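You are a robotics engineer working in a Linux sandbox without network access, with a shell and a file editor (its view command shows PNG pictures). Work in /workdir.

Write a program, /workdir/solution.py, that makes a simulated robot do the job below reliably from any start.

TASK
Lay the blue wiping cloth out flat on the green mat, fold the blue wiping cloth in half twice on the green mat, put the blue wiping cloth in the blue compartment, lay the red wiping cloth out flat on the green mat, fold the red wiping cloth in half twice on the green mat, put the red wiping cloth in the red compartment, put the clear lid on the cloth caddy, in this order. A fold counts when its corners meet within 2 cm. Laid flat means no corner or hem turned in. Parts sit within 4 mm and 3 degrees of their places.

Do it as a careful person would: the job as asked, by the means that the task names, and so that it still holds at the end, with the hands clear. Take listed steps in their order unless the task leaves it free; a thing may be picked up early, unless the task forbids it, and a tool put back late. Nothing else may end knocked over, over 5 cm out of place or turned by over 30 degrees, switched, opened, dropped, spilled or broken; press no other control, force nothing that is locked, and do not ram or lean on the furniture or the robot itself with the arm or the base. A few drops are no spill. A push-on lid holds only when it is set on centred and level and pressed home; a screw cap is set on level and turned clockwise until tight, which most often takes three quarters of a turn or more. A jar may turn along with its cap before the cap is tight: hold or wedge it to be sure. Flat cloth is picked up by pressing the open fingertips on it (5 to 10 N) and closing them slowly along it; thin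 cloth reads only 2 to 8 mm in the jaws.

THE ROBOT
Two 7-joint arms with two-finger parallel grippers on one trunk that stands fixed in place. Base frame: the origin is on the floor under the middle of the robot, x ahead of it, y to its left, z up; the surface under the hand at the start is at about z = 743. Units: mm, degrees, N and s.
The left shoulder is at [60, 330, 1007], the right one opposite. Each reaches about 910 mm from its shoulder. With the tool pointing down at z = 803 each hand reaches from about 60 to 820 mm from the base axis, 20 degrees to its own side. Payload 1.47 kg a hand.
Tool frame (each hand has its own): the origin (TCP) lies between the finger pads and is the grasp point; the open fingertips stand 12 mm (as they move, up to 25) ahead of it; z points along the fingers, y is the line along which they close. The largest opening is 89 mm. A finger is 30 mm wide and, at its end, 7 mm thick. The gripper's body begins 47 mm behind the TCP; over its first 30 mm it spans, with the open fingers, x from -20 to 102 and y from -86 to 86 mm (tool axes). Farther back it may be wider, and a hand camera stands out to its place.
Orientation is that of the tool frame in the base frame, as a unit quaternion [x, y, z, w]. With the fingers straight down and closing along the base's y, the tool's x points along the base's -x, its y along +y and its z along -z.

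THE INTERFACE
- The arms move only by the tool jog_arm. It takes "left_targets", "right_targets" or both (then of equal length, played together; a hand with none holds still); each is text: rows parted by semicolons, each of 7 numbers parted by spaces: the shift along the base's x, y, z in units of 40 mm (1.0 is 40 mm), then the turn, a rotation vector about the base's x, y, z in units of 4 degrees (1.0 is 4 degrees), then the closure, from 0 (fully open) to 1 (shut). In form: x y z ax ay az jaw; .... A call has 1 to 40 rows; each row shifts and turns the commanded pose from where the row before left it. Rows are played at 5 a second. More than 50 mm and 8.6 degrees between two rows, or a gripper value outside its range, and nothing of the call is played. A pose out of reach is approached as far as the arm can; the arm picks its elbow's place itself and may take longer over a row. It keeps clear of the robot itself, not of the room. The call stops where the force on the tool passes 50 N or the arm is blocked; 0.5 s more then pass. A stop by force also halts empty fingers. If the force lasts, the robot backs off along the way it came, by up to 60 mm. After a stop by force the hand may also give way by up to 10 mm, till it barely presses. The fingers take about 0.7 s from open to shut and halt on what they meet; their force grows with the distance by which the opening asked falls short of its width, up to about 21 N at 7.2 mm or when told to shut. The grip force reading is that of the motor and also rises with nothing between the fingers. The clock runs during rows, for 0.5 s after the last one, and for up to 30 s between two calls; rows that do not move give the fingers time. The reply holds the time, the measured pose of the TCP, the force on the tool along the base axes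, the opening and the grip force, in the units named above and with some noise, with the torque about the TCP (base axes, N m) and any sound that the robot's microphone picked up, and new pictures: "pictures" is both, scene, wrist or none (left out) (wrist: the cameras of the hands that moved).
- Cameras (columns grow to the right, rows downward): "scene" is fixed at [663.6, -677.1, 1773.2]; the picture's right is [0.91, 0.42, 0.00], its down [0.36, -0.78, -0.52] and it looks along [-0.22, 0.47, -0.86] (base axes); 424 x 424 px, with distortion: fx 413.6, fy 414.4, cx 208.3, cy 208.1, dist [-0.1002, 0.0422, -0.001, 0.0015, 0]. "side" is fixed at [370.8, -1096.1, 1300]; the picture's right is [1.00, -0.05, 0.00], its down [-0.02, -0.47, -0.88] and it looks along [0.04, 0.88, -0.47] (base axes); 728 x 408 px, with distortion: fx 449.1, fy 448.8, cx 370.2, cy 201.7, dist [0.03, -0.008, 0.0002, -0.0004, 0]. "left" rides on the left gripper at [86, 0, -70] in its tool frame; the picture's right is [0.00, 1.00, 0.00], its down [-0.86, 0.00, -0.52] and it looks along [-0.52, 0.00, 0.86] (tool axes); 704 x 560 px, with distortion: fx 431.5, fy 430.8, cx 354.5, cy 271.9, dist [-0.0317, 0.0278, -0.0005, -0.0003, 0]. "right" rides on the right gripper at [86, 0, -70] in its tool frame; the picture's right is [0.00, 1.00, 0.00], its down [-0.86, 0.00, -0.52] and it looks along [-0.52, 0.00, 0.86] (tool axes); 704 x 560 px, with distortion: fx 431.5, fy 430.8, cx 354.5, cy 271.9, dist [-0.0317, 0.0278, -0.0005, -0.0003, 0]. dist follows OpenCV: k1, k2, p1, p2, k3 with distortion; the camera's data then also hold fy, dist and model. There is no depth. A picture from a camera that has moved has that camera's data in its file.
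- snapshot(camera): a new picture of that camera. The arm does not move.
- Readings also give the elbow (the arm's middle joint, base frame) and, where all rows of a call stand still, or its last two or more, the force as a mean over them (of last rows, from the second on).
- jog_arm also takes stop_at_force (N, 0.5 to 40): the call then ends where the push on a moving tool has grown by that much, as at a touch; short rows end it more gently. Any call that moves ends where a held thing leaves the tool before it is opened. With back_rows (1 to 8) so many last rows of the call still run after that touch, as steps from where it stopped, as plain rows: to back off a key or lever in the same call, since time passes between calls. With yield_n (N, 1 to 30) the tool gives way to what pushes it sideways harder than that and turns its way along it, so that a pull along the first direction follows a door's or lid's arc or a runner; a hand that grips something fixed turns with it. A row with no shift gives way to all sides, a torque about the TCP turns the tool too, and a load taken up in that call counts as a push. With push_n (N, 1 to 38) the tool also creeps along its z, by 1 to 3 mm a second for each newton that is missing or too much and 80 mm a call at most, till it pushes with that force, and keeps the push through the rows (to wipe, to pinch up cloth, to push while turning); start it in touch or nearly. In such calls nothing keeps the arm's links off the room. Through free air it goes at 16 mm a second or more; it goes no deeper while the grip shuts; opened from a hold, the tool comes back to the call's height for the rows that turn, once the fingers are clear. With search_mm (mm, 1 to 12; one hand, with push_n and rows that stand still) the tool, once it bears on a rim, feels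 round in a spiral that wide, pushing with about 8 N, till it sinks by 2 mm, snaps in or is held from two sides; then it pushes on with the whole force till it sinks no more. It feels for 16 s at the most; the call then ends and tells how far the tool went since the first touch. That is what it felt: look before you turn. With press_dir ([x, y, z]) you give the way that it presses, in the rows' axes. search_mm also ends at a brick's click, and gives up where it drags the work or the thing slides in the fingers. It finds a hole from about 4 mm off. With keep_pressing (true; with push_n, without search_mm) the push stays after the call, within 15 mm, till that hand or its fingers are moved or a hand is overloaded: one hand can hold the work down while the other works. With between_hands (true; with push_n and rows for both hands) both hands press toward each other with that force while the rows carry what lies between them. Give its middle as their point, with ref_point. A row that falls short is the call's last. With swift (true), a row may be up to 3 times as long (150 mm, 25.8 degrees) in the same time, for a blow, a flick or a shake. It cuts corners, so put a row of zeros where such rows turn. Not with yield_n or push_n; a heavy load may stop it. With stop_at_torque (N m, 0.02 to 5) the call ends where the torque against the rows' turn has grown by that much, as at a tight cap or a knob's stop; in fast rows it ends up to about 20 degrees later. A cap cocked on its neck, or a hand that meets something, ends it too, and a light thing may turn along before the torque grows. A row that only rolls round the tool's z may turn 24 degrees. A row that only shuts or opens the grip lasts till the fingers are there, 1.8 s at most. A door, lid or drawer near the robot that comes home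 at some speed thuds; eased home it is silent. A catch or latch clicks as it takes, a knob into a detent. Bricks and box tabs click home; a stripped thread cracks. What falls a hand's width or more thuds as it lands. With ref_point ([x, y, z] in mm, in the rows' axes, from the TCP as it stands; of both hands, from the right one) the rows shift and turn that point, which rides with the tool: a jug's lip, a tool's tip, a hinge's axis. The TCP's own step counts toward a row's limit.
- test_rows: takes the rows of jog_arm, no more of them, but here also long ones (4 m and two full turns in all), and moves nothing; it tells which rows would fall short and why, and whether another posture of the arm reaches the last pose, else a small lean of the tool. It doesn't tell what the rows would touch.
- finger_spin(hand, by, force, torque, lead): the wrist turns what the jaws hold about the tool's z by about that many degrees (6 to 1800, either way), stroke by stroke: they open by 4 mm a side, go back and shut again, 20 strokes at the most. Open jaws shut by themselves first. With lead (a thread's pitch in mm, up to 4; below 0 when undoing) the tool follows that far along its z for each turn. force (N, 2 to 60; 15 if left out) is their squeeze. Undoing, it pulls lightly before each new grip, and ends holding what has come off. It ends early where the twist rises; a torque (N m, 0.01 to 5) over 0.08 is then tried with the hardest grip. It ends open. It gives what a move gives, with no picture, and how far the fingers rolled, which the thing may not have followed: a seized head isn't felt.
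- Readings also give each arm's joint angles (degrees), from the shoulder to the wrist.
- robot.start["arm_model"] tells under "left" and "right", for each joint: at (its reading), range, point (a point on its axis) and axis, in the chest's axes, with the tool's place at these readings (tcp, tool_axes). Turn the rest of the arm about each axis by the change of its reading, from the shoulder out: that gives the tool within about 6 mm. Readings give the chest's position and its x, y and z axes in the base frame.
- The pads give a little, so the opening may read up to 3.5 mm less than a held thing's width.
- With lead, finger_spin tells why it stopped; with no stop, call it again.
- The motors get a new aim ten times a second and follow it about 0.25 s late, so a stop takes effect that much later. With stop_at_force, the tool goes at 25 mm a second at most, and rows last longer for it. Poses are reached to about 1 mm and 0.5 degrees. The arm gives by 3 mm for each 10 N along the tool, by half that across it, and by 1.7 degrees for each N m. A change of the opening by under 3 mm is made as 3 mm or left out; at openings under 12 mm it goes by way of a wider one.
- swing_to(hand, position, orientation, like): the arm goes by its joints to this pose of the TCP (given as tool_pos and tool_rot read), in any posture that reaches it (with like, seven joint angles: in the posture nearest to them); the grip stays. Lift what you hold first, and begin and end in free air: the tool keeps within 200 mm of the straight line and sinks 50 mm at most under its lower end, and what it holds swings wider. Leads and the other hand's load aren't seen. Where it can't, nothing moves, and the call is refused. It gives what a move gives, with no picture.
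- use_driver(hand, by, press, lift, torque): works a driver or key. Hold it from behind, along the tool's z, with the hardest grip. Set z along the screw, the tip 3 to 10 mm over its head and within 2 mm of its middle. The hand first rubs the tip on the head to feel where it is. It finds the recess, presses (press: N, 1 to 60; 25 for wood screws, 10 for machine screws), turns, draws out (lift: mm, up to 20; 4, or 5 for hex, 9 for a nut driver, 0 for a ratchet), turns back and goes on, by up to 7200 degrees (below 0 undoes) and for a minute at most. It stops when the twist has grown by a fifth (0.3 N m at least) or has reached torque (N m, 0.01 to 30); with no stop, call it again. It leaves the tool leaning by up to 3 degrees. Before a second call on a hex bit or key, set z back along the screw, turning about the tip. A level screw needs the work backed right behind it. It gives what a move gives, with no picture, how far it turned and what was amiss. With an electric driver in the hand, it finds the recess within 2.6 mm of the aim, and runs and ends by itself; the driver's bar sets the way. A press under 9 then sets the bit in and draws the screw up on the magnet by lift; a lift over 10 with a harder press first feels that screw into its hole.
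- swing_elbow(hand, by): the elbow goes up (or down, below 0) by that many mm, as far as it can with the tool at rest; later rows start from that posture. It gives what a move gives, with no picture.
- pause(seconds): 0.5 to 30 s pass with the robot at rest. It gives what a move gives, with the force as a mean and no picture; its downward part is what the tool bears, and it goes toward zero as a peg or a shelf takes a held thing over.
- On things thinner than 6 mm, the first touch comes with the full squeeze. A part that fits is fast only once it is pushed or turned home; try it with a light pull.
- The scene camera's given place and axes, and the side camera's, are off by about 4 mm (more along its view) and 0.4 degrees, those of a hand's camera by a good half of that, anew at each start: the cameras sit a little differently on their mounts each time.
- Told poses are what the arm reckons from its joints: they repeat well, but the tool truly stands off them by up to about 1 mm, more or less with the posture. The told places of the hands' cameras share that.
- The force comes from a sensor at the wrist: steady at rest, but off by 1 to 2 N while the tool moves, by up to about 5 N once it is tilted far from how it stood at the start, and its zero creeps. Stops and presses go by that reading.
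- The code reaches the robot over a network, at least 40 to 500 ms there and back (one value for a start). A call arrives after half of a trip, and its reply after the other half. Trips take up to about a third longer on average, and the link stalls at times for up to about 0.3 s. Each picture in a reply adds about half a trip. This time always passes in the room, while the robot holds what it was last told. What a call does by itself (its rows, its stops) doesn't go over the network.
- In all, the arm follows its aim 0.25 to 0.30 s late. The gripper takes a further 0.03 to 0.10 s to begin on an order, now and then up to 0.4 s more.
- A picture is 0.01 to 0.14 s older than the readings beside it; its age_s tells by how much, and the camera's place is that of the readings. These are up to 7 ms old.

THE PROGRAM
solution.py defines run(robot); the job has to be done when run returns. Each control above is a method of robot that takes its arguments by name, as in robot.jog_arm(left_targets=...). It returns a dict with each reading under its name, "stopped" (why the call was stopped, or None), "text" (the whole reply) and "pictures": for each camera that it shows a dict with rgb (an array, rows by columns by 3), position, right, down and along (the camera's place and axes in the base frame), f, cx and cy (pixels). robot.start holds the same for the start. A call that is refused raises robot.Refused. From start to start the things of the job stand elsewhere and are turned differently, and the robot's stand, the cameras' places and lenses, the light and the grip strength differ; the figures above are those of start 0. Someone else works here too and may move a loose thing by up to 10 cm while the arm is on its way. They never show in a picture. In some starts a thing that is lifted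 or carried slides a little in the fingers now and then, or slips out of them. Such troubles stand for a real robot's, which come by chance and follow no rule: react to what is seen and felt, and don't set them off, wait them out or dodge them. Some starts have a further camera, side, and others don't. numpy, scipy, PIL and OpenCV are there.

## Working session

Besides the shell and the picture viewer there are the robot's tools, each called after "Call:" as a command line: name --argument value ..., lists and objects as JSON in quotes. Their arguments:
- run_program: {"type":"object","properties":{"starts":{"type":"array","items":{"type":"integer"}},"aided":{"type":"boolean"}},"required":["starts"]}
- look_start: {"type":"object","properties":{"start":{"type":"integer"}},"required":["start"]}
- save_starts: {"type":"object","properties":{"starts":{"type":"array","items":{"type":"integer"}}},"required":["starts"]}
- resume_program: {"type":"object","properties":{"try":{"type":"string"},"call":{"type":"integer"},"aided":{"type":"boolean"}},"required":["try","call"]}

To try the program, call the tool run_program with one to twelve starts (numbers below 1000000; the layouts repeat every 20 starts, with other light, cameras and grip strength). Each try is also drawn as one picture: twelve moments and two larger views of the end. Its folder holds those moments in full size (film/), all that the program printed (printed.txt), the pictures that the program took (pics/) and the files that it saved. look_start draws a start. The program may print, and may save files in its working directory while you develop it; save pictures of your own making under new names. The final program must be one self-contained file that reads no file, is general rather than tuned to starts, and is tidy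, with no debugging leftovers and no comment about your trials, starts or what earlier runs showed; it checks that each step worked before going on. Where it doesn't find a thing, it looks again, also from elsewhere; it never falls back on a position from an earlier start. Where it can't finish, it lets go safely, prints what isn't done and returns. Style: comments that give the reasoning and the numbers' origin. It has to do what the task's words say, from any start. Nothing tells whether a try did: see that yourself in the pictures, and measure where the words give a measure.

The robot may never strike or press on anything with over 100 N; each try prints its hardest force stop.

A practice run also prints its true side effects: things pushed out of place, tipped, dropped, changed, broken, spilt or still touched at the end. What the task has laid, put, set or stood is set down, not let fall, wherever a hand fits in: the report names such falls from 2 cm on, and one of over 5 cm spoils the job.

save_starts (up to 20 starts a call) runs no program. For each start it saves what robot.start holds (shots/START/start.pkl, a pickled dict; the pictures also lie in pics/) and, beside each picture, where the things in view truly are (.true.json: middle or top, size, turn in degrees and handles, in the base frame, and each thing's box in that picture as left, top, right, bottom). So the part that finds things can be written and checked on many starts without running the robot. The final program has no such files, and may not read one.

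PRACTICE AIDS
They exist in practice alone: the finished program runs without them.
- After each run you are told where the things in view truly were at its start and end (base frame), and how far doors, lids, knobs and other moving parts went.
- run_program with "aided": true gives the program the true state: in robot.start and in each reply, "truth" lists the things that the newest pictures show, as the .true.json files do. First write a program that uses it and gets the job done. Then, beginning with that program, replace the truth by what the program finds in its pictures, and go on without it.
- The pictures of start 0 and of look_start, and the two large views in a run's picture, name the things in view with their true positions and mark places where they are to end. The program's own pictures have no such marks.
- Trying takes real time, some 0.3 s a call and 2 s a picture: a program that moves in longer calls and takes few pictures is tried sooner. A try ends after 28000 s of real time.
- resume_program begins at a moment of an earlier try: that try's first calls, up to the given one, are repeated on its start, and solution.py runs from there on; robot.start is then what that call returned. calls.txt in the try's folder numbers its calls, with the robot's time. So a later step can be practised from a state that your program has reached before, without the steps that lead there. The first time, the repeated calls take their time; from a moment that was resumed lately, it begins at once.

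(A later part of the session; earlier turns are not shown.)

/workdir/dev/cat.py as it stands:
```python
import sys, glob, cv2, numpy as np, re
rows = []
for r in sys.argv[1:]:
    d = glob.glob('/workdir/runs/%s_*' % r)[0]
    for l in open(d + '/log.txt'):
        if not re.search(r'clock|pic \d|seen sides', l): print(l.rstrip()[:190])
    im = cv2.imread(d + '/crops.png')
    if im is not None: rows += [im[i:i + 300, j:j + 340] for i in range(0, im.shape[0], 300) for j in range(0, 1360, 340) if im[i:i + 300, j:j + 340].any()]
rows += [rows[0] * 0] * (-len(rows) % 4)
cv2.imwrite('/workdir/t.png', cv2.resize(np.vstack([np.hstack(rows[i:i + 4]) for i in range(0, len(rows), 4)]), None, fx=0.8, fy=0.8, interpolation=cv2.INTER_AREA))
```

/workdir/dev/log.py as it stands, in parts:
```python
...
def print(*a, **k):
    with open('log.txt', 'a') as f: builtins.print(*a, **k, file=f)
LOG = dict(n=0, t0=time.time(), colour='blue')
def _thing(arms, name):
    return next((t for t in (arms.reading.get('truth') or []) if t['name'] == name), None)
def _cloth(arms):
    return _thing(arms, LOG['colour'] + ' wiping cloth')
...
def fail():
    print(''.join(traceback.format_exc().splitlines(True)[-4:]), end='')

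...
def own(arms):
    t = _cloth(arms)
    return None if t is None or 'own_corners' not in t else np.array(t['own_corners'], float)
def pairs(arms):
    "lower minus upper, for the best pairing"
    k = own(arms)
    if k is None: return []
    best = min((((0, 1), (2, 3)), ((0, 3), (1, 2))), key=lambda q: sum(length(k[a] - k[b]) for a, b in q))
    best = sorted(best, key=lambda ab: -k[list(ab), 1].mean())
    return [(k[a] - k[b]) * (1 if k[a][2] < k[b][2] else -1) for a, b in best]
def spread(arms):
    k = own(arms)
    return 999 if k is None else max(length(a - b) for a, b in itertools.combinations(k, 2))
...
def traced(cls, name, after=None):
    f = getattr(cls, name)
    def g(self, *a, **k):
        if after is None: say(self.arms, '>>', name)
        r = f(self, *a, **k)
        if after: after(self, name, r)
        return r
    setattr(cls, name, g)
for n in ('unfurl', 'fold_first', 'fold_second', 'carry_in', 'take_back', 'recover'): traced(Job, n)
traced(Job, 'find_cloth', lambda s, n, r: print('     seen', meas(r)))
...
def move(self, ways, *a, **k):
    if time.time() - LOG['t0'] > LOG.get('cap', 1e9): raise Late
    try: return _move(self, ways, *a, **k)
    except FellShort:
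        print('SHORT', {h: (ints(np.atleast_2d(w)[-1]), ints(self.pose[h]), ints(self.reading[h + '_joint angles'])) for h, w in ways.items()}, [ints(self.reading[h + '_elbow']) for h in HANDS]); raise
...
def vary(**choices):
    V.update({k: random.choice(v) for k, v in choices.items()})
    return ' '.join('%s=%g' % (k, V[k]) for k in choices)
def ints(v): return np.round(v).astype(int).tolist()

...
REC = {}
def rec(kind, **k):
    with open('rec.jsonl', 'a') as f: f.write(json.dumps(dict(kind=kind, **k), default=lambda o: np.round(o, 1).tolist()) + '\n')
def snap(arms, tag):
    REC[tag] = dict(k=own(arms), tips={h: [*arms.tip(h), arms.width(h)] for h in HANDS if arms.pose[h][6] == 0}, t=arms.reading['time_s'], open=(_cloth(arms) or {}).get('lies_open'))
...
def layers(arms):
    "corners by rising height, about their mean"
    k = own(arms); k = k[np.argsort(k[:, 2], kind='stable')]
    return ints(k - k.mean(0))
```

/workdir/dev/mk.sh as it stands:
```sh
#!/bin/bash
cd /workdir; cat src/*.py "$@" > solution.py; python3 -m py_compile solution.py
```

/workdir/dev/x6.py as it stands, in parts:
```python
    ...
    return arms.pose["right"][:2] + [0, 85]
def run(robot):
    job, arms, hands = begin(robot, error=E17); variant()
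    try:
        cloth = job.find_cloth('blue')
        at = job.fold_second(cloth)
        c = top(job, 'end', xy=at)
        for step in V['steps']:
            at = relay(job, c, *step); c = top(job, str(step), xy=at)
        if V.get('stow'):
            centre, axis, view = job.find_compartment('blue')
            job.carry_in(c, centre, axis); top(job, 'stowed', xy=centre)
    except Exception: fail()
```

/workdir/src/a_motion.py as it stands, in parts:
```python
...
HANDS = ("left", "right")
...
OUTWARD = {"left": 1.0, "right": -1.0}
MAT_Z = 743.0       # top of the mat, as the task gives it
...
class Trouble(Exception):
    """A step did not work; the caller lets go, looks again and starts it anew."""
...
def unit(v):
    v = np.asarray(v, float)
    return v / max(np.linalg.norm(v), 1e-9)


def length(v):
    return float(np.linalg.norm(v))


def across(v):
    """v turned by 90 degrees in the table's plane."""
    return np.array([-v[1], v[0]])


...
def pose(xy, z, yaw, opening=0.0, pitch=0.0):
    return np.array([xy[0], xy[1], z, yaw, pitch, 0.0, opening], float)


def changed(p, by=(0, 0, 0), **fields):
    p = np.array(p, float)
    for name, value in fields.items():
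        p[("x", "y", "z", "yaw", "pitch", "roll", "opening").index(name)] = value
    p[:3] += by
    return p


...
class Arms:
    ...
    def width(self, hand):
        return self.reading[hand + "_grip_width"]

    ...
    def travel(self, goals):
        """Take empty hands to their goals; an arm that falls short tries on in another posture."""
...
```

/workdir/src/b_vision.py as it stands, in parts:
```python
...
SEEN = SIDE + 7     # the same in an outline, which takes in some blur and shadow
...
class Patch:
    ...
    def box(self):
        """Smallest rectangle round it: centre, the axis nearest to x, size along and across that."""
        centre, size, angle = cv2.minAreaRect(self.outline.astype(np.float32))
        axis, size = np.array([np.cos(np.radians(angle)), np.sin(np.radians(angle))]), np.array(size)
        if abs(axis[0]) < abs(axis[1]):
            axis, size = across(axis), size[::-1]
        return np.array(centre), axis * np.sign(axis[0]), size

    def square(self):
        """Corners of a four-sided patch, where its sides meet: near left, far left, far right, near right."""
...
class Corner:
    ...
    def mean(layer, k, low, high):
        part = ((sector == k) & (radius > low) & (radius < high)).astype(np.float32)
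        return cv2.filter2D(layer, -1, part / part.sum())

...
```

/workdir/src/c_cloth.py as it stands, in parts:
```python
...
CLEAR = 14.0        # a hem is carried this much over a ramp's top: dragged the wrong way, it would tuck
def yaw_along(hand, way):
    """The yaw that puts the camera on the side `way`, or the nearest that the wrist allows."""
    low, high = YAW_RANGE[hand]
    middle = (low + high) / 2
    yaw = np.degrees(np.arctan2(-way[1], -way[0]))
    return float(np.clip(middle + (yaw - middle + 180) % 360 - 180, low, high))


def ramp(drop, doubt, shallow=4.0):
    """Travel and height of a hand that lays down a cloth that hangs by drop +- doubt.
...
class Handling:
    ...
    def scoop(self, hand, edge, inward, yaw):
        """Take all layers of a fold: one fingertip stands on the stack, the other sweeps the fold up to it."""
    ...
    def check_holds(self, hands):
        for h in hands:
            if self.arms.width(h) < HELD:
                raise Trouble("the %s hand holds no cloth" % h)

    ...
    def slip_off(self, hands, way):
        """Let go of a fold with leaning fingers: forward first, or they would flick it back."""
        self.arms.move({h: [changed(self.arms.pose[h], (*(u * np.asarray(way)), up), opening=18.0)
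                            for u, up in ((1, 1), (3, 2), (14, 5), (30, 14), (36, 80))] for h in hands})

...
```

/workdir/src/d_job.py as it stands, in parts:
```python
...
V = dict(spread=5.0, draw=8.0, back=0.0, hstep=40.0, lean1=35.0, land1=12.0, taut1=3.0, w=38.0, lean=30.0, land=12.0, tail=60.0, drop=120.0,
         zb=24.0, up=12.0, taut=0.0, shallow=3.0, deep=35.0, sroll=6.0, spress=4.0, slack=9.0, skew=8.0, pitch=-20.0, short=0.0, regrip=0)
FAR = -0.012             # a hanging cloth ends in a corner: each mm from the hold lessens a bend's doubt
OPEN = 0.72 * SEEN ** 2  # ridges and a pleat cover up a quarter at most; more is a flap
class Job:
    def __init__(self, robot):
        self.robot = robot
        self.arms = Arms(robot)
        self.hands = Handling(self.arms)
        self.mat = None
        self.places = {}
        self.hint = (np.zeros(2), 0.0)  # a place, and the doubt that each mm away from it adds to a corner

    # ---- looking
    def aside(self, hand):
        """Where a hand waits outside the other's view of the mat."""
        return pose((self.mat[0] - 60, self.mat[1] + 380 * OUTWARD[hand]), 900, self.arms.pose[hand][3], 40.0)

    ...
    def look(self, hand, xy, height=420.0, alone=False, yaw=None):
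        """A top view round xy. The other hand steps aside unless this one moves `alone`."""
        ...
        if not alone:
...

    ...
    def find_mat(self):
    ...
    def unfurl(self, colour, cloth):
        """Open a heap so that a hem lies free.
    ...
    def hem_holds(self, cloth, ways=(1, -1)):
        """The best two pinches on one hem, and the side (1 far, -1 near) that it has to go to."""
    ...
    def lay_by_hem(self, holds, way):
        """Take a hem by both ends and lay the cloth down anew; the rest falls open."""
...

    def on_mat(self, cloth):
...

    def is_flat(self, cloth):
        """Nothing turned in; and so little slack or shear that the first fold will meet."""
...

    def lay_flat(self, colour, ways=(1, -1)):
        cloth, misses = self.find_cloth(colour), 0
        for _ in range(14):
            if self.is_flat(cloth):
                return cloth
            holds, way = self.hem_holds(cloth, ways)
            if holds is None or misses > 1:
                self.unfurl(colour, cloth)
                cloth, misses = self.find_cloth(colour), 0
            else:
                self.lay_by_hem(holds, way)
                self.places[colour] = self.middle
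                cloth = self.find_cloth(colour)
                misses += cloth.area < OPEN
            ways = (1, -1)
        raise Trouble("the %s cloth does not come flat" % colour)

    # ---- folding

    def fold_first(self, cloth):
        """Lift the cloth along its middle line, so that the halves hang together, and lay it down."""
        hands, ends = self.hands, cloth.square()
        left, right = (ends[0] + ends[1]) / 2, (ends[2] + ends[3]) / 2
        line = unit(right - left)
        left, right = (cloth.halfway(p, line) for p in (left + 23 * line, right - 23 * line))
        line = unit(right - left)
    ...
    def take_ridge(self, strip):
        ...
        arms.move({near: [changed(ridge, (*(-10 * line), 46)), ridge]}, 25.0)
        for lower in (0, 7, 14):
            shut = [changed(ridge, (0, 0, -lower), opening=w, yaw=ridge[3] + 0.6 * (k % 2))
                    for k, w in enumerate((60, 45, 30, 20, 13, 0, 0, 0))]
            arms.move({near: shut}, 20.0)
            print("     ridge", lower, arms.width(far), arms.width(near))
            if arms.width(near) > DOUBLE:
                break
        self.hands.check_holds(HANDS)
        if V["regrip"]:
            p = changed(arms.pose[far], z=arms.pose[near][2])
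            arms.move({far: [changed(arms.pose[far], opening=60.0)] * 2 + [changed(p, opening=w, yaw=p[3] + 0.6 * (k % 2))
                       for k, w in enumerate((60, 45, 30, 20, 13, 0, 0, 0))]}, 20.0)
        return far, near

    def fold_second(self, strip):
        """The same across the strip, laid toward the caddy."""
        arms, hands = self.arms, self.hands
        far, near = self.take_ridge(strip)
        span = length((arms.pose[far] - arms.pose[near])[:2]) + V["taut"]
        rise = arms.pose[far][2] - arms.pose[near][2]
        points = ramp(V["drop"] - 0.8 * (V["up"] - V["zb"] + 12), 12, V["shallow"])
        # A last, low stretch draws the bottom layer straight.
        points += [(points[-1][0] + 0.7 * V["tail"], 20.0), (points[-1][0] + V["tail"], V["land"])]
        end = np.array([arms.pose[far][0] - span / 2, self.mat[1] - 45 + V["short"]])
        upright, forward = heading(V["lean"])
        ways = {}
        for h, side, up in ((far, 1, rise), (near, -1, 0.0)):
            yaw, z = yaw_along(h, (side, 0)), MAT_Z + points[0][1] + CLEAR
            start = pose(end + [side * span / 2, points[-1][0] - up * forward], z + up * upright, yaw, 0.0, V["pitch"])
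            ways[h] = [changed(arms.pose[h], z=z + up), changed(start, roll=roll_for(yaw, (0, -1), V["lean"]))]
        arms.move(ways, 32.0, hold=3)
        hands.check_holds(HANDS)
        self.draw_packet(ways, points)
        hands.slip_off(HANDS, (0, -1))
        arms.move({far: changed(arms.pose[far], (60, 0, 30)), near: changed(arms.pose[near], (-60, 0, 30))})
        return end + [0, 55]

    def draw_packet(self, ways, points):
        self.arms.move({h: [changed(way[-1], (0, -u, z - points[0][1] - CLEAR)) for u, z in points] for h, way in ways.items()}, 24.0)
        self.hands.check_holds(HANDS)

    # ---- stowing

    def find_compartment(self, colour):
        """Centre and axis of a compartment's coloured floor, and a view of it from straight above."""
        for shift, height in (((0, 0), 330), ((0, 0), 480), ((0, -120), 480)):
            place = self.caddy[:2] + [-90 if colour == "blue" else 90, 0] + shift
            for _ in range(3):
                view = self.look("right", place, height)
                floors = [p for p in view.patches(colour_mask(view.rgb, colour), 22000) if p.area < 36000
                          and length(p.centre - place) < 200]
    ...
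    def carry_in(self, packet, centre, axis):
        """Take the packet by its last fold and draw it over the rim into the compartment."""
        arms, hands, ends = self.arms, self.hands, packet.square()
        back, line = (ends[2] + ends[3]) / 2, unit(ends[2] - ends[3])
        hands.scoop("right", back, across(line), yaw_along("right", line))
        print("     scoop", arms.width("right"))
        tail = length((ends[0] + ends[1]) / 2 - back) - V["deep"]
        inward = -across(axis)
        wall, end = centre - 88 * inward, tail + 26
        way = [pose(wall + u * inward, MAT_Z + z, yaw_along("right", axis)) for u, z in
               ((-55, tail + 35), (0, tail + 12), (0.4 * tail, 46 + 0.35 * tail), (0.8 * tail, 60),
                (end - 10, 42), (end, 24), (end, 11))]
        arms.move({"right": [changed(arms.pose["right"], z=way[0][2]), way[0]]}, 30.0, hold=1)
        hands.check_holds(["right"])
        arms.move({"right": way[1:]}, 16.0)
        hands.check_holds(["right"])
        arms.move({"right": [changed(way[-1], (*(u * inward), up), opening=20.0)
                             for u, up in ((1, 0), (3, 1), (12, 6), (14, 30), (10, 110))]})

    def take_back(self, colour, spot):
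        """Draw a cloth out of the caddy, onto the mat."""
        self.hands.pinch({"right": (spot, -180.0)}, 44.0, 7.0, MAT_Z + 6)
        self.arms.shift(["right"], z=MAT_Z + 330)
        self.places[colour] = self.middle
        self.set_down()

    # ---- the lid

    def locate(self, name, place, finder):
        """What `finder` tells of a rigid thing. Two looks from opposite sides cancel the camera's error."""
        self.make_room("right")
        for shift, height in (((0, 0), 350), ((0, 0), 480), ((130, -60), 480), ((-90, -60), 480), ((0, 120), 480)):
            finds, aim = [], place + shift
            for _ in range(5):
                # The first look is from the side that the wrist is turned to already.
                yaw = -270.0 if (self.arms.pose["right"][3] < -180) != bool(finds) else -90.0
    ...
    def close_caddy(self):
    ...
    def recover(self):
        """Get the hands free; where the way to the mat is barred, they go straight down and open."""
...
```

```bash
cd /workdir; DEV="dev/log.py dev/x0.py dev/x6.py" python3 dev/dry.py "job.places['blue']=job.mat; relay(job, cloth, 1, 0.); job.look('right', job.mat); relay(job, cloth, 1, 30.); job.look('right', job.mat); relay(job, cloth, 0, 30.)" runs/028_start17/k_11.pkl; tail -9 /tmp/dry/log.txt
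```

```text
uns/028_start17/k_11.pkl ok 52s
 17s    hang r(450,307,150)w2.0 380,142,1 409,170,4 391,145,6 381,131,6 0.28
 20s    laid r(450,49,8)w2.0 380,142,1 409,170,4 391,145,6 381,131,6 0.28
 24s pic 2 right 380,142,1 409,170,4 391,145,6 381,131,6 0.28
 32s    scooped r(450,42,2)w2.0 380,142,1 409,170,4 391,145,6 381,131,6 0.28
 37s    hang r(450,307,150)w2.0 380,142,1 409,170,4 391,145,6 381,131,6 0.28
 40s    laid r(450,49,11)w2.0 380,142,1 409,170,4 391,145,6 381,131,6 0.28
 44s pic 3 right 380,142,1 409,170,4 391,145,6 381,131,6 0.28
 53s    scooped r(450,42,2)w2.0 380,142,1 409,170,4 391,145,6 381,131,6 0.28
 54s    laid r(450,-17,11)w2.0 380,142,1 409,170,4 391,145,6 381,131,6 0.28
```

```bash
cd /workdir; sed -i 's/^def run(robot):/Job.aside = lambda self, hand: pose((self.mat[0] - 100, self.mat[1] + 420 * OUTWARD[hand]), 900, self.arms.pose[hand][3], 40.0)\ndef run(robot):/' dev/x6.py; dev/mk.sh dev/log.py dev/x0.py dev/x6.py
```

```text
(no output)
```

Call:
resume_program --try "028_start17" --call 57 --aided true

```text
start 17: the program ran to its end; ended at 248 s after 48 calls; force stops 0; side effects: none; picture: runs/052_start17/film.png
truly, at the start (base frame, mm): blue wiping cloth middle [405.0, 321.0, 760.0], its own corners [[373.0, 414.0, 741.0], [381.0, 323.0, 741.0], [357.0, 247.0, 753.0], [505.0, 359.0, 742.0]], 28% lying open; green mat top [489.0, 95.0, 743.0], turned -90.0 degrees; blue compartment top [394.0, -210.0, 744.0], turned -90.0 degrees; red wiping cloth middle [690.0, 369.0, 758.0], its own corners [[601.0, 394.0, 756.0], [668.0, 355.0, 741.0], [662.0, 307.0, 744.0], [713.0, 466.0, 741.0]], 24% lying open; red compartment top [575.0, -210.0, 744.0], turned -90.0 degrees; clear lid middle [540.0, -446.0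, 758.0], turned 99.0 degrees; cloth caddy middle [484.0, -210.0, 765.0], turned -90.0 degrees
truly, at the end (base frame, mm): blue wiping cloth middle [453.0, 63.0, 747.0], its own corners [[390.0, 123.0, 744.0], [389.0, 134.0, 745.0], [389.0, 136.0, 747.0], [393.0, 121.0, 749.0]], 27% lying open; green mat top [489.0, 95.0, 743.0], turned -90.0 degrees; blue compartment top [394.0, -210.0, 744.0], turned -90.0 degrees; red wiping cloth middle [690.0, 369.0, 758.0], its own corners [[601.0, 394.0, 756.0], [668.0, 355.0, 741.0], [662.0, 307.0, 744.0], [713.0, 466.0, 741.0]], 24% lying open; red compartment top [575.0, -210.0, 744.0], turned -90.0 degrees; clear lid middle [540.0, -446.0, 758.0], turned 99.0 degrees; cloth caddy middle [484.0, -210.0, 765.0], turned -90.0 degrees
```

```bash
cd /workdir; python3 dev/cat.py 052
```

```text
VARIANT tail=120, short=-45, steps=[(1, 0.), (1, 30.), (0, 30.)]
148s >> fold_second 388,-51,6 385,-51,1 384,222,1 384,221,3 0.5
     pinch l [504, 88] y181 w4.8 F [(7.7, 1.4)]
     ridge 0 4.4 4.8
169s    hang l(505,314,149)w4.4 r(408,317,146)w4.8 412,313,21 406,319,15 410,325,15 408,336,25 0.08
173s    laid l(505,1,15)w4.4 r(408,5,13)w4.8 407,119,1 402,132,1 404,136,2 401,130,5 0.24
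189s end SPREAD 18 [[-2, -5, -1], [5, -12, -4]] 407,120,1 403,133,1 405,138,2 402,132,5 0.26
199s    scooped r(456,24,5)w6.8 400,128,1 394,141,1 396,145,2 394,138,5 0.24
203s    hang r(455,295,140)w4.8 408,292,13 406,300,10 407,306,10 410,319,18 0.07
207s    laid r(455,50,10)w4.1 392,150,1 390,161,1 391,163,3 391,159,6 0.22
211s (1, 0.0) SPREAD 13 [[-2, -2, -2], [1, -10, -5]] 392,150,1 390,161,1 392,163,3 391,160,6 0.25
221s    scooped r(457,59,4)w4.1 390,165,1 388,176,2 390,178,4 390,169,6 0.23
225s    hang r(456,293,137)w4.1 396,279,14 392,284,10 393,288,11 403,311,29 0.08
228s    laid r(456,49,11)w4.1 392,161,1 390,172,1 390,175,4 399,163,8 0.24
232s (1, 30.0) SPREAD 13 [[0, -3, -2], [-4, -2, -5]] 392,162,1 390,172,1 390,175,3 396,164,6 0.26
242s    scooped r(453,66,3)w9.9 393,175,1 391,186,1 391,189,4 397,175,7 0.25
243s    laid r(453,5,11)w9.9 390,123,1 388,134,2 389,136,4 393,120,7 0.27
248s (0, 30.0) SPREAD 16 [[0, -2, -2], [-3, 2, -5]] 390,123,1 389,134,2 389,136,4 393,121,6 0.27
```

View /workdir/t.png

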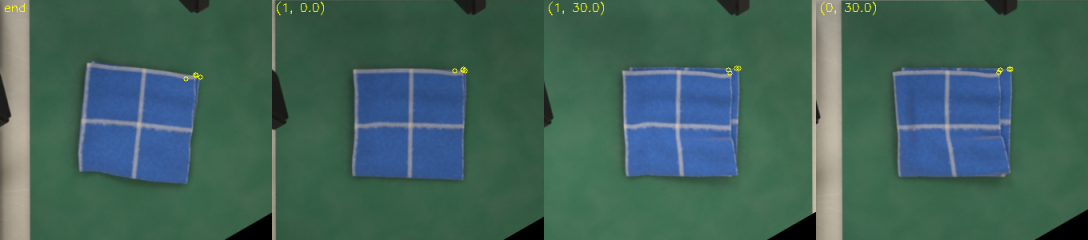

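```bash
cd /workdir
python3 - <<'E'
s=open('src/d_job.py').read()

# lay_flat becomes one step of the state machine
a=s.index('    def lay_flat(self, colour'); b=s.index('    # ---- folding')
s=s[:a]+'''    def flatten(self, colour, cloth, folds):
        """One step toward a flat cloth: lay it by a hem, or unfurl it if none shows or that does not help."""
        # Of a failed first fold the near side is a hem; the far one only looks like one.
        holds, way = self.hem_holds(cloth, (-1,) if folds else (1, -1))
        self.misses = self.misses + 1 if cloth.area < OPEN else 0
        if folds > 1:
            self.hint = (cloth.square()[0], 0.05)  # where a packet has its own corners
        if holds is None or self.misses > 2:
            self.misses = 0
            self.unfurl(colour, cloth)
        else:
            self.places[colour] = self.middle
            self.lay_by_hem(holds, way)

'''+s[b:]

s=s.replace('''        if V["regrip"]:
            p = changed(arms.pose[far], z=arms.pose[near][2])
            arms.move({far: [changed(arms.pose[far], opening=60.0)] * 2 + [changed(p, opening=w, yaw=p[3] + 0.6 * (k % 2))
                       for k, w in enumerate((60, 45, 30, 20, 13, 0, 0, 0))]}, 20.0)
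''','')
s=s.replace('self.mat[1] - 45 + V["short"]])','self.mat[1] - 45])').replace(', short=0.0, regrip=0)',', rtail=60.0)')

s=s.replace('''    # ---- stowing
''','''    def take_packet(self, packet):
        """Scoop a packet up by its last fold; returns how long it trails from the fingers."""
        ends = packet.square()
        back, line = (ends[2] + ends[3]) / 2, unit(ends[2] - ends[3])
        self.hands.scoop("right", back, across(line), yaw_along("right", line))
        print("     scoop", self.arms.width("right"))
        return length((ends[0] + ends[1]) / 2 - back) - V["deep"]

    def neaten(self, packet):
        """Hang the packet by its fold and lay it anew: that takes the slack out of its bottom layer."""
        arms = self.arms
        points = ramp(self.take_packet(packet) + 8, 12, 3.0)
        points += [(points[-1][0] + 0.7 * V["rtail"], 20.0), (points[-1][0] + V["rtail"], 9.0)]
        end = np.array([self.mat[0] - 35, self.mat[1] - 45])
        start = pose(end + [0, points[-1][0]], MAT_Z + points[0][1] + CLEAR, -180.0)
        way = [changed(arms.pose["right"], z=start[2]), start]
        arms.move({"right": way}, 32.0, hold=3)
        self.hands.check_holds(["right"])
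        self.draw_packet({"right": way}, points)
        self.hands.slip_off(["right"], (0, -1))
        return end + [0, 50]

    def is_strip(self, cloth):
        if not (cloth.whole and self.on_mat(cloth) and abs(cloth.box()[1][1]) < 0.3):
            return False
        return bool((abs(cloth.box()[2] - [SEEN / 2, SEEN]) < 16).all())

    def is_packet(self, cloth):
        if not (cloth.whole and self.on_mat(cloth) and abs(cloth.box()[1][1]) < 0.5):
            return False
        return bool((abs(cloth.box()[2] - SEEN / 2) < 22).all())

    # ---- stowing
''')
s=s.replace('''        self.hands.check_holds(HANDS)

    def take_packet''','''        self.hands.check_holds(ways)

    def take_packet''')
s=s.replace('''        arms, hands, ends = self.arms, self.hands, packet.square()
        back, line = (ends[2] + ends[3]) / 2, unit(ends[2] - ends[3])
        hands.scoop("right", back, across(line), yaw_along("right", line))
        print("     scoop", arms.width("right"))
        tail = length((ends[0] + ends[1]) / 2 - back) - V["deep"]
''','''        arms, hands, tail = self.arms, self.hands, self.take_packet(packet)
''')
s=s.replace('''    # ---- the lid
''','''    def is_stowed(self, colour, centre, axis, before):
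        self.look("right", centre, 330.0)
        return True

    def stow(self, colour, packet):
        centre, axis, before = self.find_compartment(colour)
        self.carry_in(packet, centre, axis)
        if self.is_stowed(colour, centre, axis, before):
            return True
        self.take_back(colour, centre)
        return False

    def put_away(self, colour):
        """Each round looks at the cloth and takes the one step that its state calls for."""
        folds, self.misses, self.hint = 0, 0, (np.zeros(2), 0.0)
        for _ in range(60):
            try:
                cloth = self.find_cloth(colour, 330.0 if folds else 420.0)
                if folds == 3 and self.is_packet(cloth):
                    if self.stow(colour, cloth):
                        return
                    folds = 0
                elif folds == 2 and self.is_packet(cloth):
                    self.places[colour], folds = self.neaten(cloth), 3
                elif folds == 1 and self.is_strip(cloth):
                    self.places[colour], folds = self.fold_second(cloth), 2
                elif self.is_flat(cloth):
                    self.places[colour], folds = self.fold_first(cloth), 1
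                else:
                    failed, folds = folds, 0
                    self.flatten(colour, cloth, failed)
            except Trouble:
                fail()
                self.recover()
        raise Trouble("the %s cloth is not folded and put away" % colour)

    # ---- the lid
''')
s=s.replace('''        self.places = {}
''','''        self.places = {}
        self.misses = 0
''')
s=s.replace('''pose((self.mat[0] - 60, self.mat[1] + 380 * OUTWARD[hand]), 900''','''pose((self.mat[0] - 80, self.mat[1] + (420 if hand == "left" else -380)), 900''')
s+='''

def run(robot):
    job = Job(robot)
    try:
        job.find_mat()
        for colour in ("blue", "red"):
            job.put_away(colour)
        job.close_caddy()
    except Trouble as trouble:
        print("Not done:", trouble)
        job.recover()
    job.arms.travel({h: changed(job.aside(h), z=980.0) for h in HANDS})
'''
open('src/d_job.py','w').write(s)
E
cat > dev/t9.py <<'E'
# batch harness: real loop, truth gates, every step recorded
LOG['arms'] = None
_fc = Job.find_cloth
def find_cloth(self, *a, **k):
    c = _fc(self, *a, **k); LOG['seenpic'] = LOG['n']
    if LOG.get('pending'):
        kind, d = LOG.pop('pending'); rec(kind, pic=LOG['n'], **d)
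        if kind in ('f2', 'neat'): print('R', kind, d['v'], '%.0f' % spread(self.arms), layers(self.arms) if own(self.arms) is not None else '')
        if kind == 'f1': print('R', kind, d['v'], [ints(q) for q in pairs(self.arms)])
        if kind == 'hem': print('R', kind, d['v'], 'way', d['way'], d['before']['open'], '->', d['after']['open'], 'flat' if self.is_flat(c) else '')
    return c
Job.find_cloth = find_cloth
def stepped(name, kind, **choices):
    f = getattr(Job, name)
    def g(self, *a):
        v = vary(**choices); REC.clear(); snap(self.arms, 'before'); n = LOG['seenpic']
        r = f(self, *a); snap(self.arms, 'after')
        LOG['pending'] = kind, dict(V=dict(V), v=v, pic0=n, way=a[1] if kind == 'hem' else 0, **REC)
        return r
    setattr(Job, name, g)
stepped('lay_by_hem', 'hem', back=[0, 6, 12], hstep=[30, 44])
stepped('fold_first', 'f1', lean1=[35])
stepped('fold_second', 'f2', tail=[30, 60], lean=[15, 30])
stepped('neaten', 'neat', rtail=[30, 60], deep=[30, 35])
stepped('unfurl', 'unfurl', slack=[11], skew=[9])
traced(Job, 'neaten')
_strip, _packet = Job.is_strip, Job.is_packet
Job.is_strip = lambda s, c: _strip(s, c) and max(map(length, pairs(s.arms)), default=0) < 22
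Job.is_packet = lambda s, c: _packet(s, c) and spread(s.arms) < 45
def is_stowed(self, colour, centre, axis, before):
    n = LOG['n']; self.look("right", centre, 330.0); snap(self.arms, 'after')
    rec('stow', V=V, pic0=n, pic=LOG['n'], centre=centre, axis=axis, **REC)
    print('R stow', '%.0f' % spread(self.arms), layers(self.arms), ints(own(self.arms).mean(0)[:2] - centre), ints(np.array(_cloth(self.arms)['centre'][:2]) - centre))
    return colour == 'blue' and spread(self.arms) < 26
Job.is_stowed = is_stowed
def run(robot):
    job = Job(robot); arms = LOG['arms'] = job.arms; random.seed(os.urandom(8)); print(os.getcwd())
    LOG['cap'] = 3100; V.update(slack=11, skew=9)
    try:
        job.find_mat(); print('mat', job.mat.round(1), _thing(arms, 'green mat')['top'], arms.camera_error)
        for c in ('blue', 'red'):
            LOG['colour'] = c; job.put_away(c)
    except Late: print('LATE')
    except Exception: fail()
    print('real %.0f' % (time.time() - LOG['t0']))
E
python3 - <<'E'
s=open('/workdir/dev/log.py').read()
s=s.replace("for n in ('unfurl', 'fold_first', 'fold_second', 'carry_in', 'take_back', 'recover'): traced(Job, n)","for n in ('unfurl', 'fold_first', 'fold_second', 'carry_in', 'take_back', 'recover'): traced(Job, n)")
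open('/workdir/dev/log.py','w').write(s)
E
export DEV="dev/log.py dev/t9.py"
rm -f /tmp/dry/log.txt
python3 dev/dry.py "LOG['seenpic']=0; job.places[LOG['colour']]=job.mat; job.flatten(LOG['colour'], cloth, 0); job.find_cloth(LOG['colour']); job.fold_first(cloth); job.find_cloth(LOG['colour'])" runs/026_start0/k_19.pkl runs/028_start15/k_08.pkl
python3 dev/dry.py "LOG['seenpic']=0; job.places[LOG['colour']]=job.mat; job.flatten(LOG['colour'], cloth, 1); job.find_cloth(LOG['colour']); job.fold_second(cloth); job.find_cloth(LOG['colour']); print(job.is_strip(cloth))" runs/028_start17/k_10.pkl
python3 dev/dry.py "LOG['seenpic']=0; job.caddy=job.mat+[0,-300]; job.places[LOG['colour']]=job.mat; job.neaten(cloth); job.find_cloth(LOG['colour']); job.carry_in(cloth, job.mat+[-95,-305], np.array([1.,0])); job.is_stowed('blue', job.mat+[-95,-305], np.array([1.,0]), None); job.take_back('blue', job.mat+[-95,-305]); job.recover(); job.flatten('blue', cloth, 2)" runs/028_start17/k_11.pkl
cut -c1-150 /tmp/dry/log.txt | grep -v "pic "
```

```text
runs/026_start0/k_19.pkl ok 44s
uns/028_start15/k_08.pkl ok 45s
uns/028_start17/k_10.pkl ok 59s
uns/028_start17/k_11.pkl   File "<string>", line 146, in g
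  File "<string>", line 1196, in neaten
  File "<string>", line 123, in draw_packet
KeyError: 'pinch'

clock 09:24:15
     hem way 1
     pinch l [524, 153] y91 w2.0 r [530, -82] y-269 w2.0 F [(4.9984891083630085, 1.8), (4.996010252210164, 1.8)]
 16s    hang l(184,157,254)w2.0 r(185,-76,254)w2.0 551,-98,1 545,173,1 282,167,13 289,-96,14 0.95
 20s    laid l(542,157,2)w2.0 r(542,-76,2)w2.0 551,-98,1 545,173,1 282,167,13 289,-96,14 0.95
 23s << lay_by_hem 551,-98,1 545,173,1 282,167,13 289,-96,14 0.95
     seen sides [249, 280, 269, 274] cut 23 dent 23 skew -6 area 0.934 at [419, 34] +1
R hem back=6 hstep=44 way 1 0.95 -> 0.95 
 27s >> fold_first 551,-98,1 545,173,1 282,167,13 289,-96,14 0.95
     pinch l [416, 151] y92 w2.0 r [422, -77] y-268 w2.0 F [(6.9972769871500615, 1.8), (6.993616038743877, 1.8)]
 38s    hang l(302,155,151)w2.0 r(302,-74,151)w2.0 551,-98,1 545,173,1 282,167,13 289,-96,14 0.95
 42s    laid l(493,155,12)w2.0 r(493,-74,12)w2.0 551,-98,1 545,173,1 282,167,13 289,-96,14 0.95
     seen sides [273, 280, 269, 275] cut 11 dent 10 skew 6 area 0.958 at [415, 37] +1
R f1 lean1=35 [[263, 6, -12], [262, -2, -13]]
     hem way -1
     pinch l [389, 209] y88 w2.0 r [379, -22] y-272 w2.0 F [(5.000881617611481, 1.8), (4.998446789875633, 1.8)]
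 16s    hang l(760,202,254)w2.0 r(760,-28,254)w2.0 349,-44,2 588,16,3 629,216,1 362,229,1 0.93
 21s    laid l(402,202,2)w2.0 r(403,-28,2)w2.0 349,-44,2 588,16,3 629,216,1 362,229,1 0.93
 23s << lay_by_hem 349,-44,2 588,16,3 629,216,1 362,229,1 0.93
     seen sides [267, 226, 274, 273] cut 22 dent 17 skew -22 area 0.923 at [486, 93] -1
R hem back=6 hstep=44 way -1 0.93 -> 0.93 
 28s >> fold_first 349,-44,2 588,16,3 629,216,1 362,229,1 0.93
     pinch l [490, 203] y88 w2.0 r [484, -18] y-272 w2.0 F [(6.997227384611257, 1.8), (6.9925561165767, 1.8)]
 39s    hang l(308,198,151)w2.0 r(308,-24,151)w2.0 349,-44,2 588,16,3 629,216,1 362,229,1 0.93
 43s    laid l(499,198,12)w2.0 r(500,-24,12)w2.0 349,-44,2 588,16,3 629,216,1 362,229,1 0.93
     seen sides [267, 226, 274, 273] cut 22 dent 17 skew -22 area 0.923 at [486, 93] -1
R f1 lean1=35 [[41, 200, -2], [13, 273, -1]]
clock 09:24:17
     hem way -1
     pinch l [418, 200] y90 w2.0 r [418, -29] y-270 w2.0 F [(5.000881617611481, 1.8), (4.998472781186468, 1.8)]
 16s    hang l(760,200,254)w2.0 r(760,-26,254)w2.0 388,-51,6 385,-51,1 384,222,1 384,221,3 0.5
 21s    laid l(397,200,2)w2.0 r(397,-26,1)w2.0 388,-51,6 385,-51,1 384,222,1 384,221,3 0.5
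 24s << lay_by_hem 388,-51,6 385,-51,1 384,222,1 384,221,3 0.5
     seen sides [135, 275, 137, 269] cut 5 dent 3 skew -5 area 0.480 at [454, 87] +0
R hem back=0 hstep=30 way -1 0.5 -> 0.5 
 28s >> fold_second 388,-51,6 385,-51,1 384,222,1 384,221,3 0.5
     pinch l [504, 88] y181 w2.0 F [(6.968655214363521, 1.6)]
     ridge 0 2.0 2.0
     ridge 7 2.0 2.0
     ridge 14 2.0 2.0
 52s    hang l(504,267,165)w2.0 r(409,272,146)w2.0 388,-51,6 385,-51,1 384,222,1 384,221,3 0.5
 56s    laid l(504,44,31)w2.0 r(409,49,12)w2.0 388,-51,6 385,-51,1 384,222,1 384,221,3 0.5
     seen sides [135, 275, 137, 269] cut 5 dent 3 skew -5 area 0.480 at [454, 87] +0
R f2 tail=30 lean=15 273 [[0, -136, -2], [-1, 137, -2], [-1, 136, 0], [3, -136, 3]]
True
clock 09:24:18
  4s >> neaten 380,142,1 409,170,4 391,145,6 381,131,6 0.28
     scoop 2.0
 17s    hang r(454,277,150)w2.0 380,142,1 409,170,4 391,145,6 381,131,6 0.28
```

```bash
cd /workdir; sed -i "s/^LOG = dict(n=0, t0=time.time(), colour='blue')/LOG = dict(n=0, t0=time.time(), colour='blue', pinch=None, F=None, seenpic=0)/" dev/log.py
export DEV="dev/log.py dev/t9.py"; rm -f /tmp/dry/log.txt
python3 dev/dry.py "job.caddy=job.mat+[0,-300]; job.places[LOG['colour']]=job.mat; job.neaten(cloth); job.find_cloth(LOG['colour']); job.carry_in(cloth, job.mat+[-95,-305], np.array([1.,0])); job.is_stowed('blue', job.mat+[-95,-305], np.array([1.,0]), None); job.take_back('blue', job.mat+[-95,-305]); job.recover(); job.flatten('blue', cloth, 2)" runs/028_start17/k_11.pkl
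cut -c1-150 /tmp/dry/log.txt | grep -v "pic "; cat /tmp/dry/rec.jsonl | tail -2 | cut -c1-600
ls runs/028_start*/k_04.pkl | head -12 | xargs python3 dev/dry.py "job.places[LOG['colour']]=job.mat+[0,300]; c=job.find_cloth('blue'); job.flatten('blue', c, 0); job.find_cloth('blue')"
```

```text
uns/028_start17/k_11.pkl ok 167s
clock 09:24:31
  4s >> neaten 380,142,1 409,170,4 391,145,6 381,131,6 0.28
     scoop 2.0
 17s    hang r(454,307,150)w2.0 380,142,1 409,170,4 391,145,6 381,131,6 0.28
 20s    laid r(454,49,8)w2.0 380,142,1 409,170,4 391,145,6 381,131,6 0.28
     seen sides [85, 140, 135, 173] cut 17 dent 14 skew -24 area 0.270 at [453, 84] +0
R neat rtail=60 deep=35 48 [[-10, -5, -3], [19, 23, 0], [1, -2, 2], [-9, -16, 2]]
 24s >> carry_in 380,142,1 409,170,4 391,145,6 381,131,6 0.28
     scoop 2.0
R stow 48 [[-10, -5, -3], [19, 23, 0], [1, -2, 2], [-9, -16, 2]] [-4, 357] [57, 290]
 44s >> take_back 380,142,1 409,170,4 391,145,6 381,131,6 0.28
     pinch r [394, -210] y-180 w2.0 F [(7.067950346973276, 0.9)]
 61s >> recover 380,142,1 409,170,4 391,145,6 381,131,6 0.28
     hem way None
 65s >> unfurl 380,142,1 409,170,4 391,145,6 381,131,6 0.28
     pinch l [417, 131] y37 w2.0 F [(4.004517981246808, 1.8)]
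 81s    hang l(399,-65,410)w2.0 380,142,1 409,170,4 391,145,6 381,131,6 0.28
 88s    laid l(399,497,8)w2.0 380,142,1 409,170,4 391,145,6 381,131,6 0.28
     pinch r [411, 26] y-272 w2.0 F [(4.016682463871444, 1.8)]
span 644
108s    hang l(190,408,210)w2.0 r(190,-234,209)w2.0 380,142,1 409,170,4 391,145,6 381,131,6 0.28
113s    laid l(544,408,2)w2.0 r(545,-234,1)w2.0 380,142,1 409,170,4 391,145,6 381,131,6 0.28
     pinch l [402, 35] y182 w2.0 F [(3.9887877363722426, 1.8)]
span 478
134s    hang l(763,325,210)w2.0 r(763,-151,210)w2.0 380,142,1 409,170,4 391,145,6 381,131,6 0.28
139s    laid l(408,325,2)w2.0 r(409,-151,2)w2.0 380,142,1 409,170,4 391,145,6 381,131,6 0.28
     pinch r [412, 27] y-270 w2.0 F [(3.9959890817334034, 1.8)]
span 471
162s    hang l(190,322,210)w2.0 r(190,-148,210)w2.0 380,142,1 409,170,4 391,145,6 381,131,6 0.28
166s    laid l(544,322,2)w2.0 r(545,-148,2)w2.0 380,142,1 409,170,4 391,145,6 381,131,6 0.28
{"kind": "neat", "pic": 2, "V": {"spread": 5.0, "draw": 8.0, "back": 0.0, "hstep": 40.0, "lean1": 35.0, "land1": 12.0, "taut1": 3.0, "w": 38.0, "lean": 30.0, "land": 12.0, "tail": 60.0, "drop": 120.0, "zb": 24.0, "up": 12.0, "taut": 0.0, "shallow": 3.0, "deep": 35, "sroll": 6.0, "spress": 4.0, "slack": 9.0, "skew": 8.0, "pitch": -20.0, "rtail": 60}, "v": "rtail=60 deep=35", "pic0": 0, "way": 0, "before": {"k": [[380.0, 142.0, 744.0], [409.0, 170.0, 747.0], [391.0, 145.0, 749.0], [381.0, 131.0, 749.0]], "tips": {}, "t": 4.2, "open": 0.28}, "hang": {"k": [[380.0, 142.0, 744.0], [409.0, 170.0, 74
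{"kind": "stow", "V": {"spread": 5.0, "draw": 8.0, "back": 0.0, "hstep": 40.0, "lean1": 35.0, "land1": 12.0, "taut1": 3.0, "w": 38.0, "lean": 30.0, "land": 12.0, "tail": 60.0, "drop": 120.0, "zb": 24.0, "up": 12.0, "taut": 0.0, "shallow": 3.0, "deep": 35, "sroll": 6.0, "spress": 4.0, "slack": 9.0, "skew": 8.0, "pitch": -20.0, "rtail": 60}, "pic0": 2, "pic": 3, "centre": [394.0, -210.0], "axis": [1.0, 0.0], "before": {"k": [[380.0, 142.0, 744.0], [409.0, 170.0, 747.0], [391.0, 145.0, 749.0], [381.0, 131.0, 749.0]], "tips": {}, "t": 4.2, "open": 0.28}, "hang": {"k": [[380.0, 142.0, 744.0], [409.
runs/028_start0/k_04.pkl ok 29s
uns/028_start10/k_04.pkl ok 32s
uns/028_start13/k_04.pkl ok 32s
uns/028_start14/k_04.pkl ok 32s
uns/028_start15/k_04.pkl ok 33s
uns/028_start17/k_04.pkl ok 29s
runs/028_start2/k_04.pkl ok 29s
runs/028_start3/k_04.pkl ok 30s
runs/028_start4/k_04.pkl ok 29s
runs/028_start5/k_04.pkl ok 29s
runs/028_start6/k_04.pkl ok 29s
runs/028_start8/k_04.pkl ok 34s
```

```bash
cd /workdir; dev/mk.sh dev/log.py dev/t9.py
```

```text
(no output)
```

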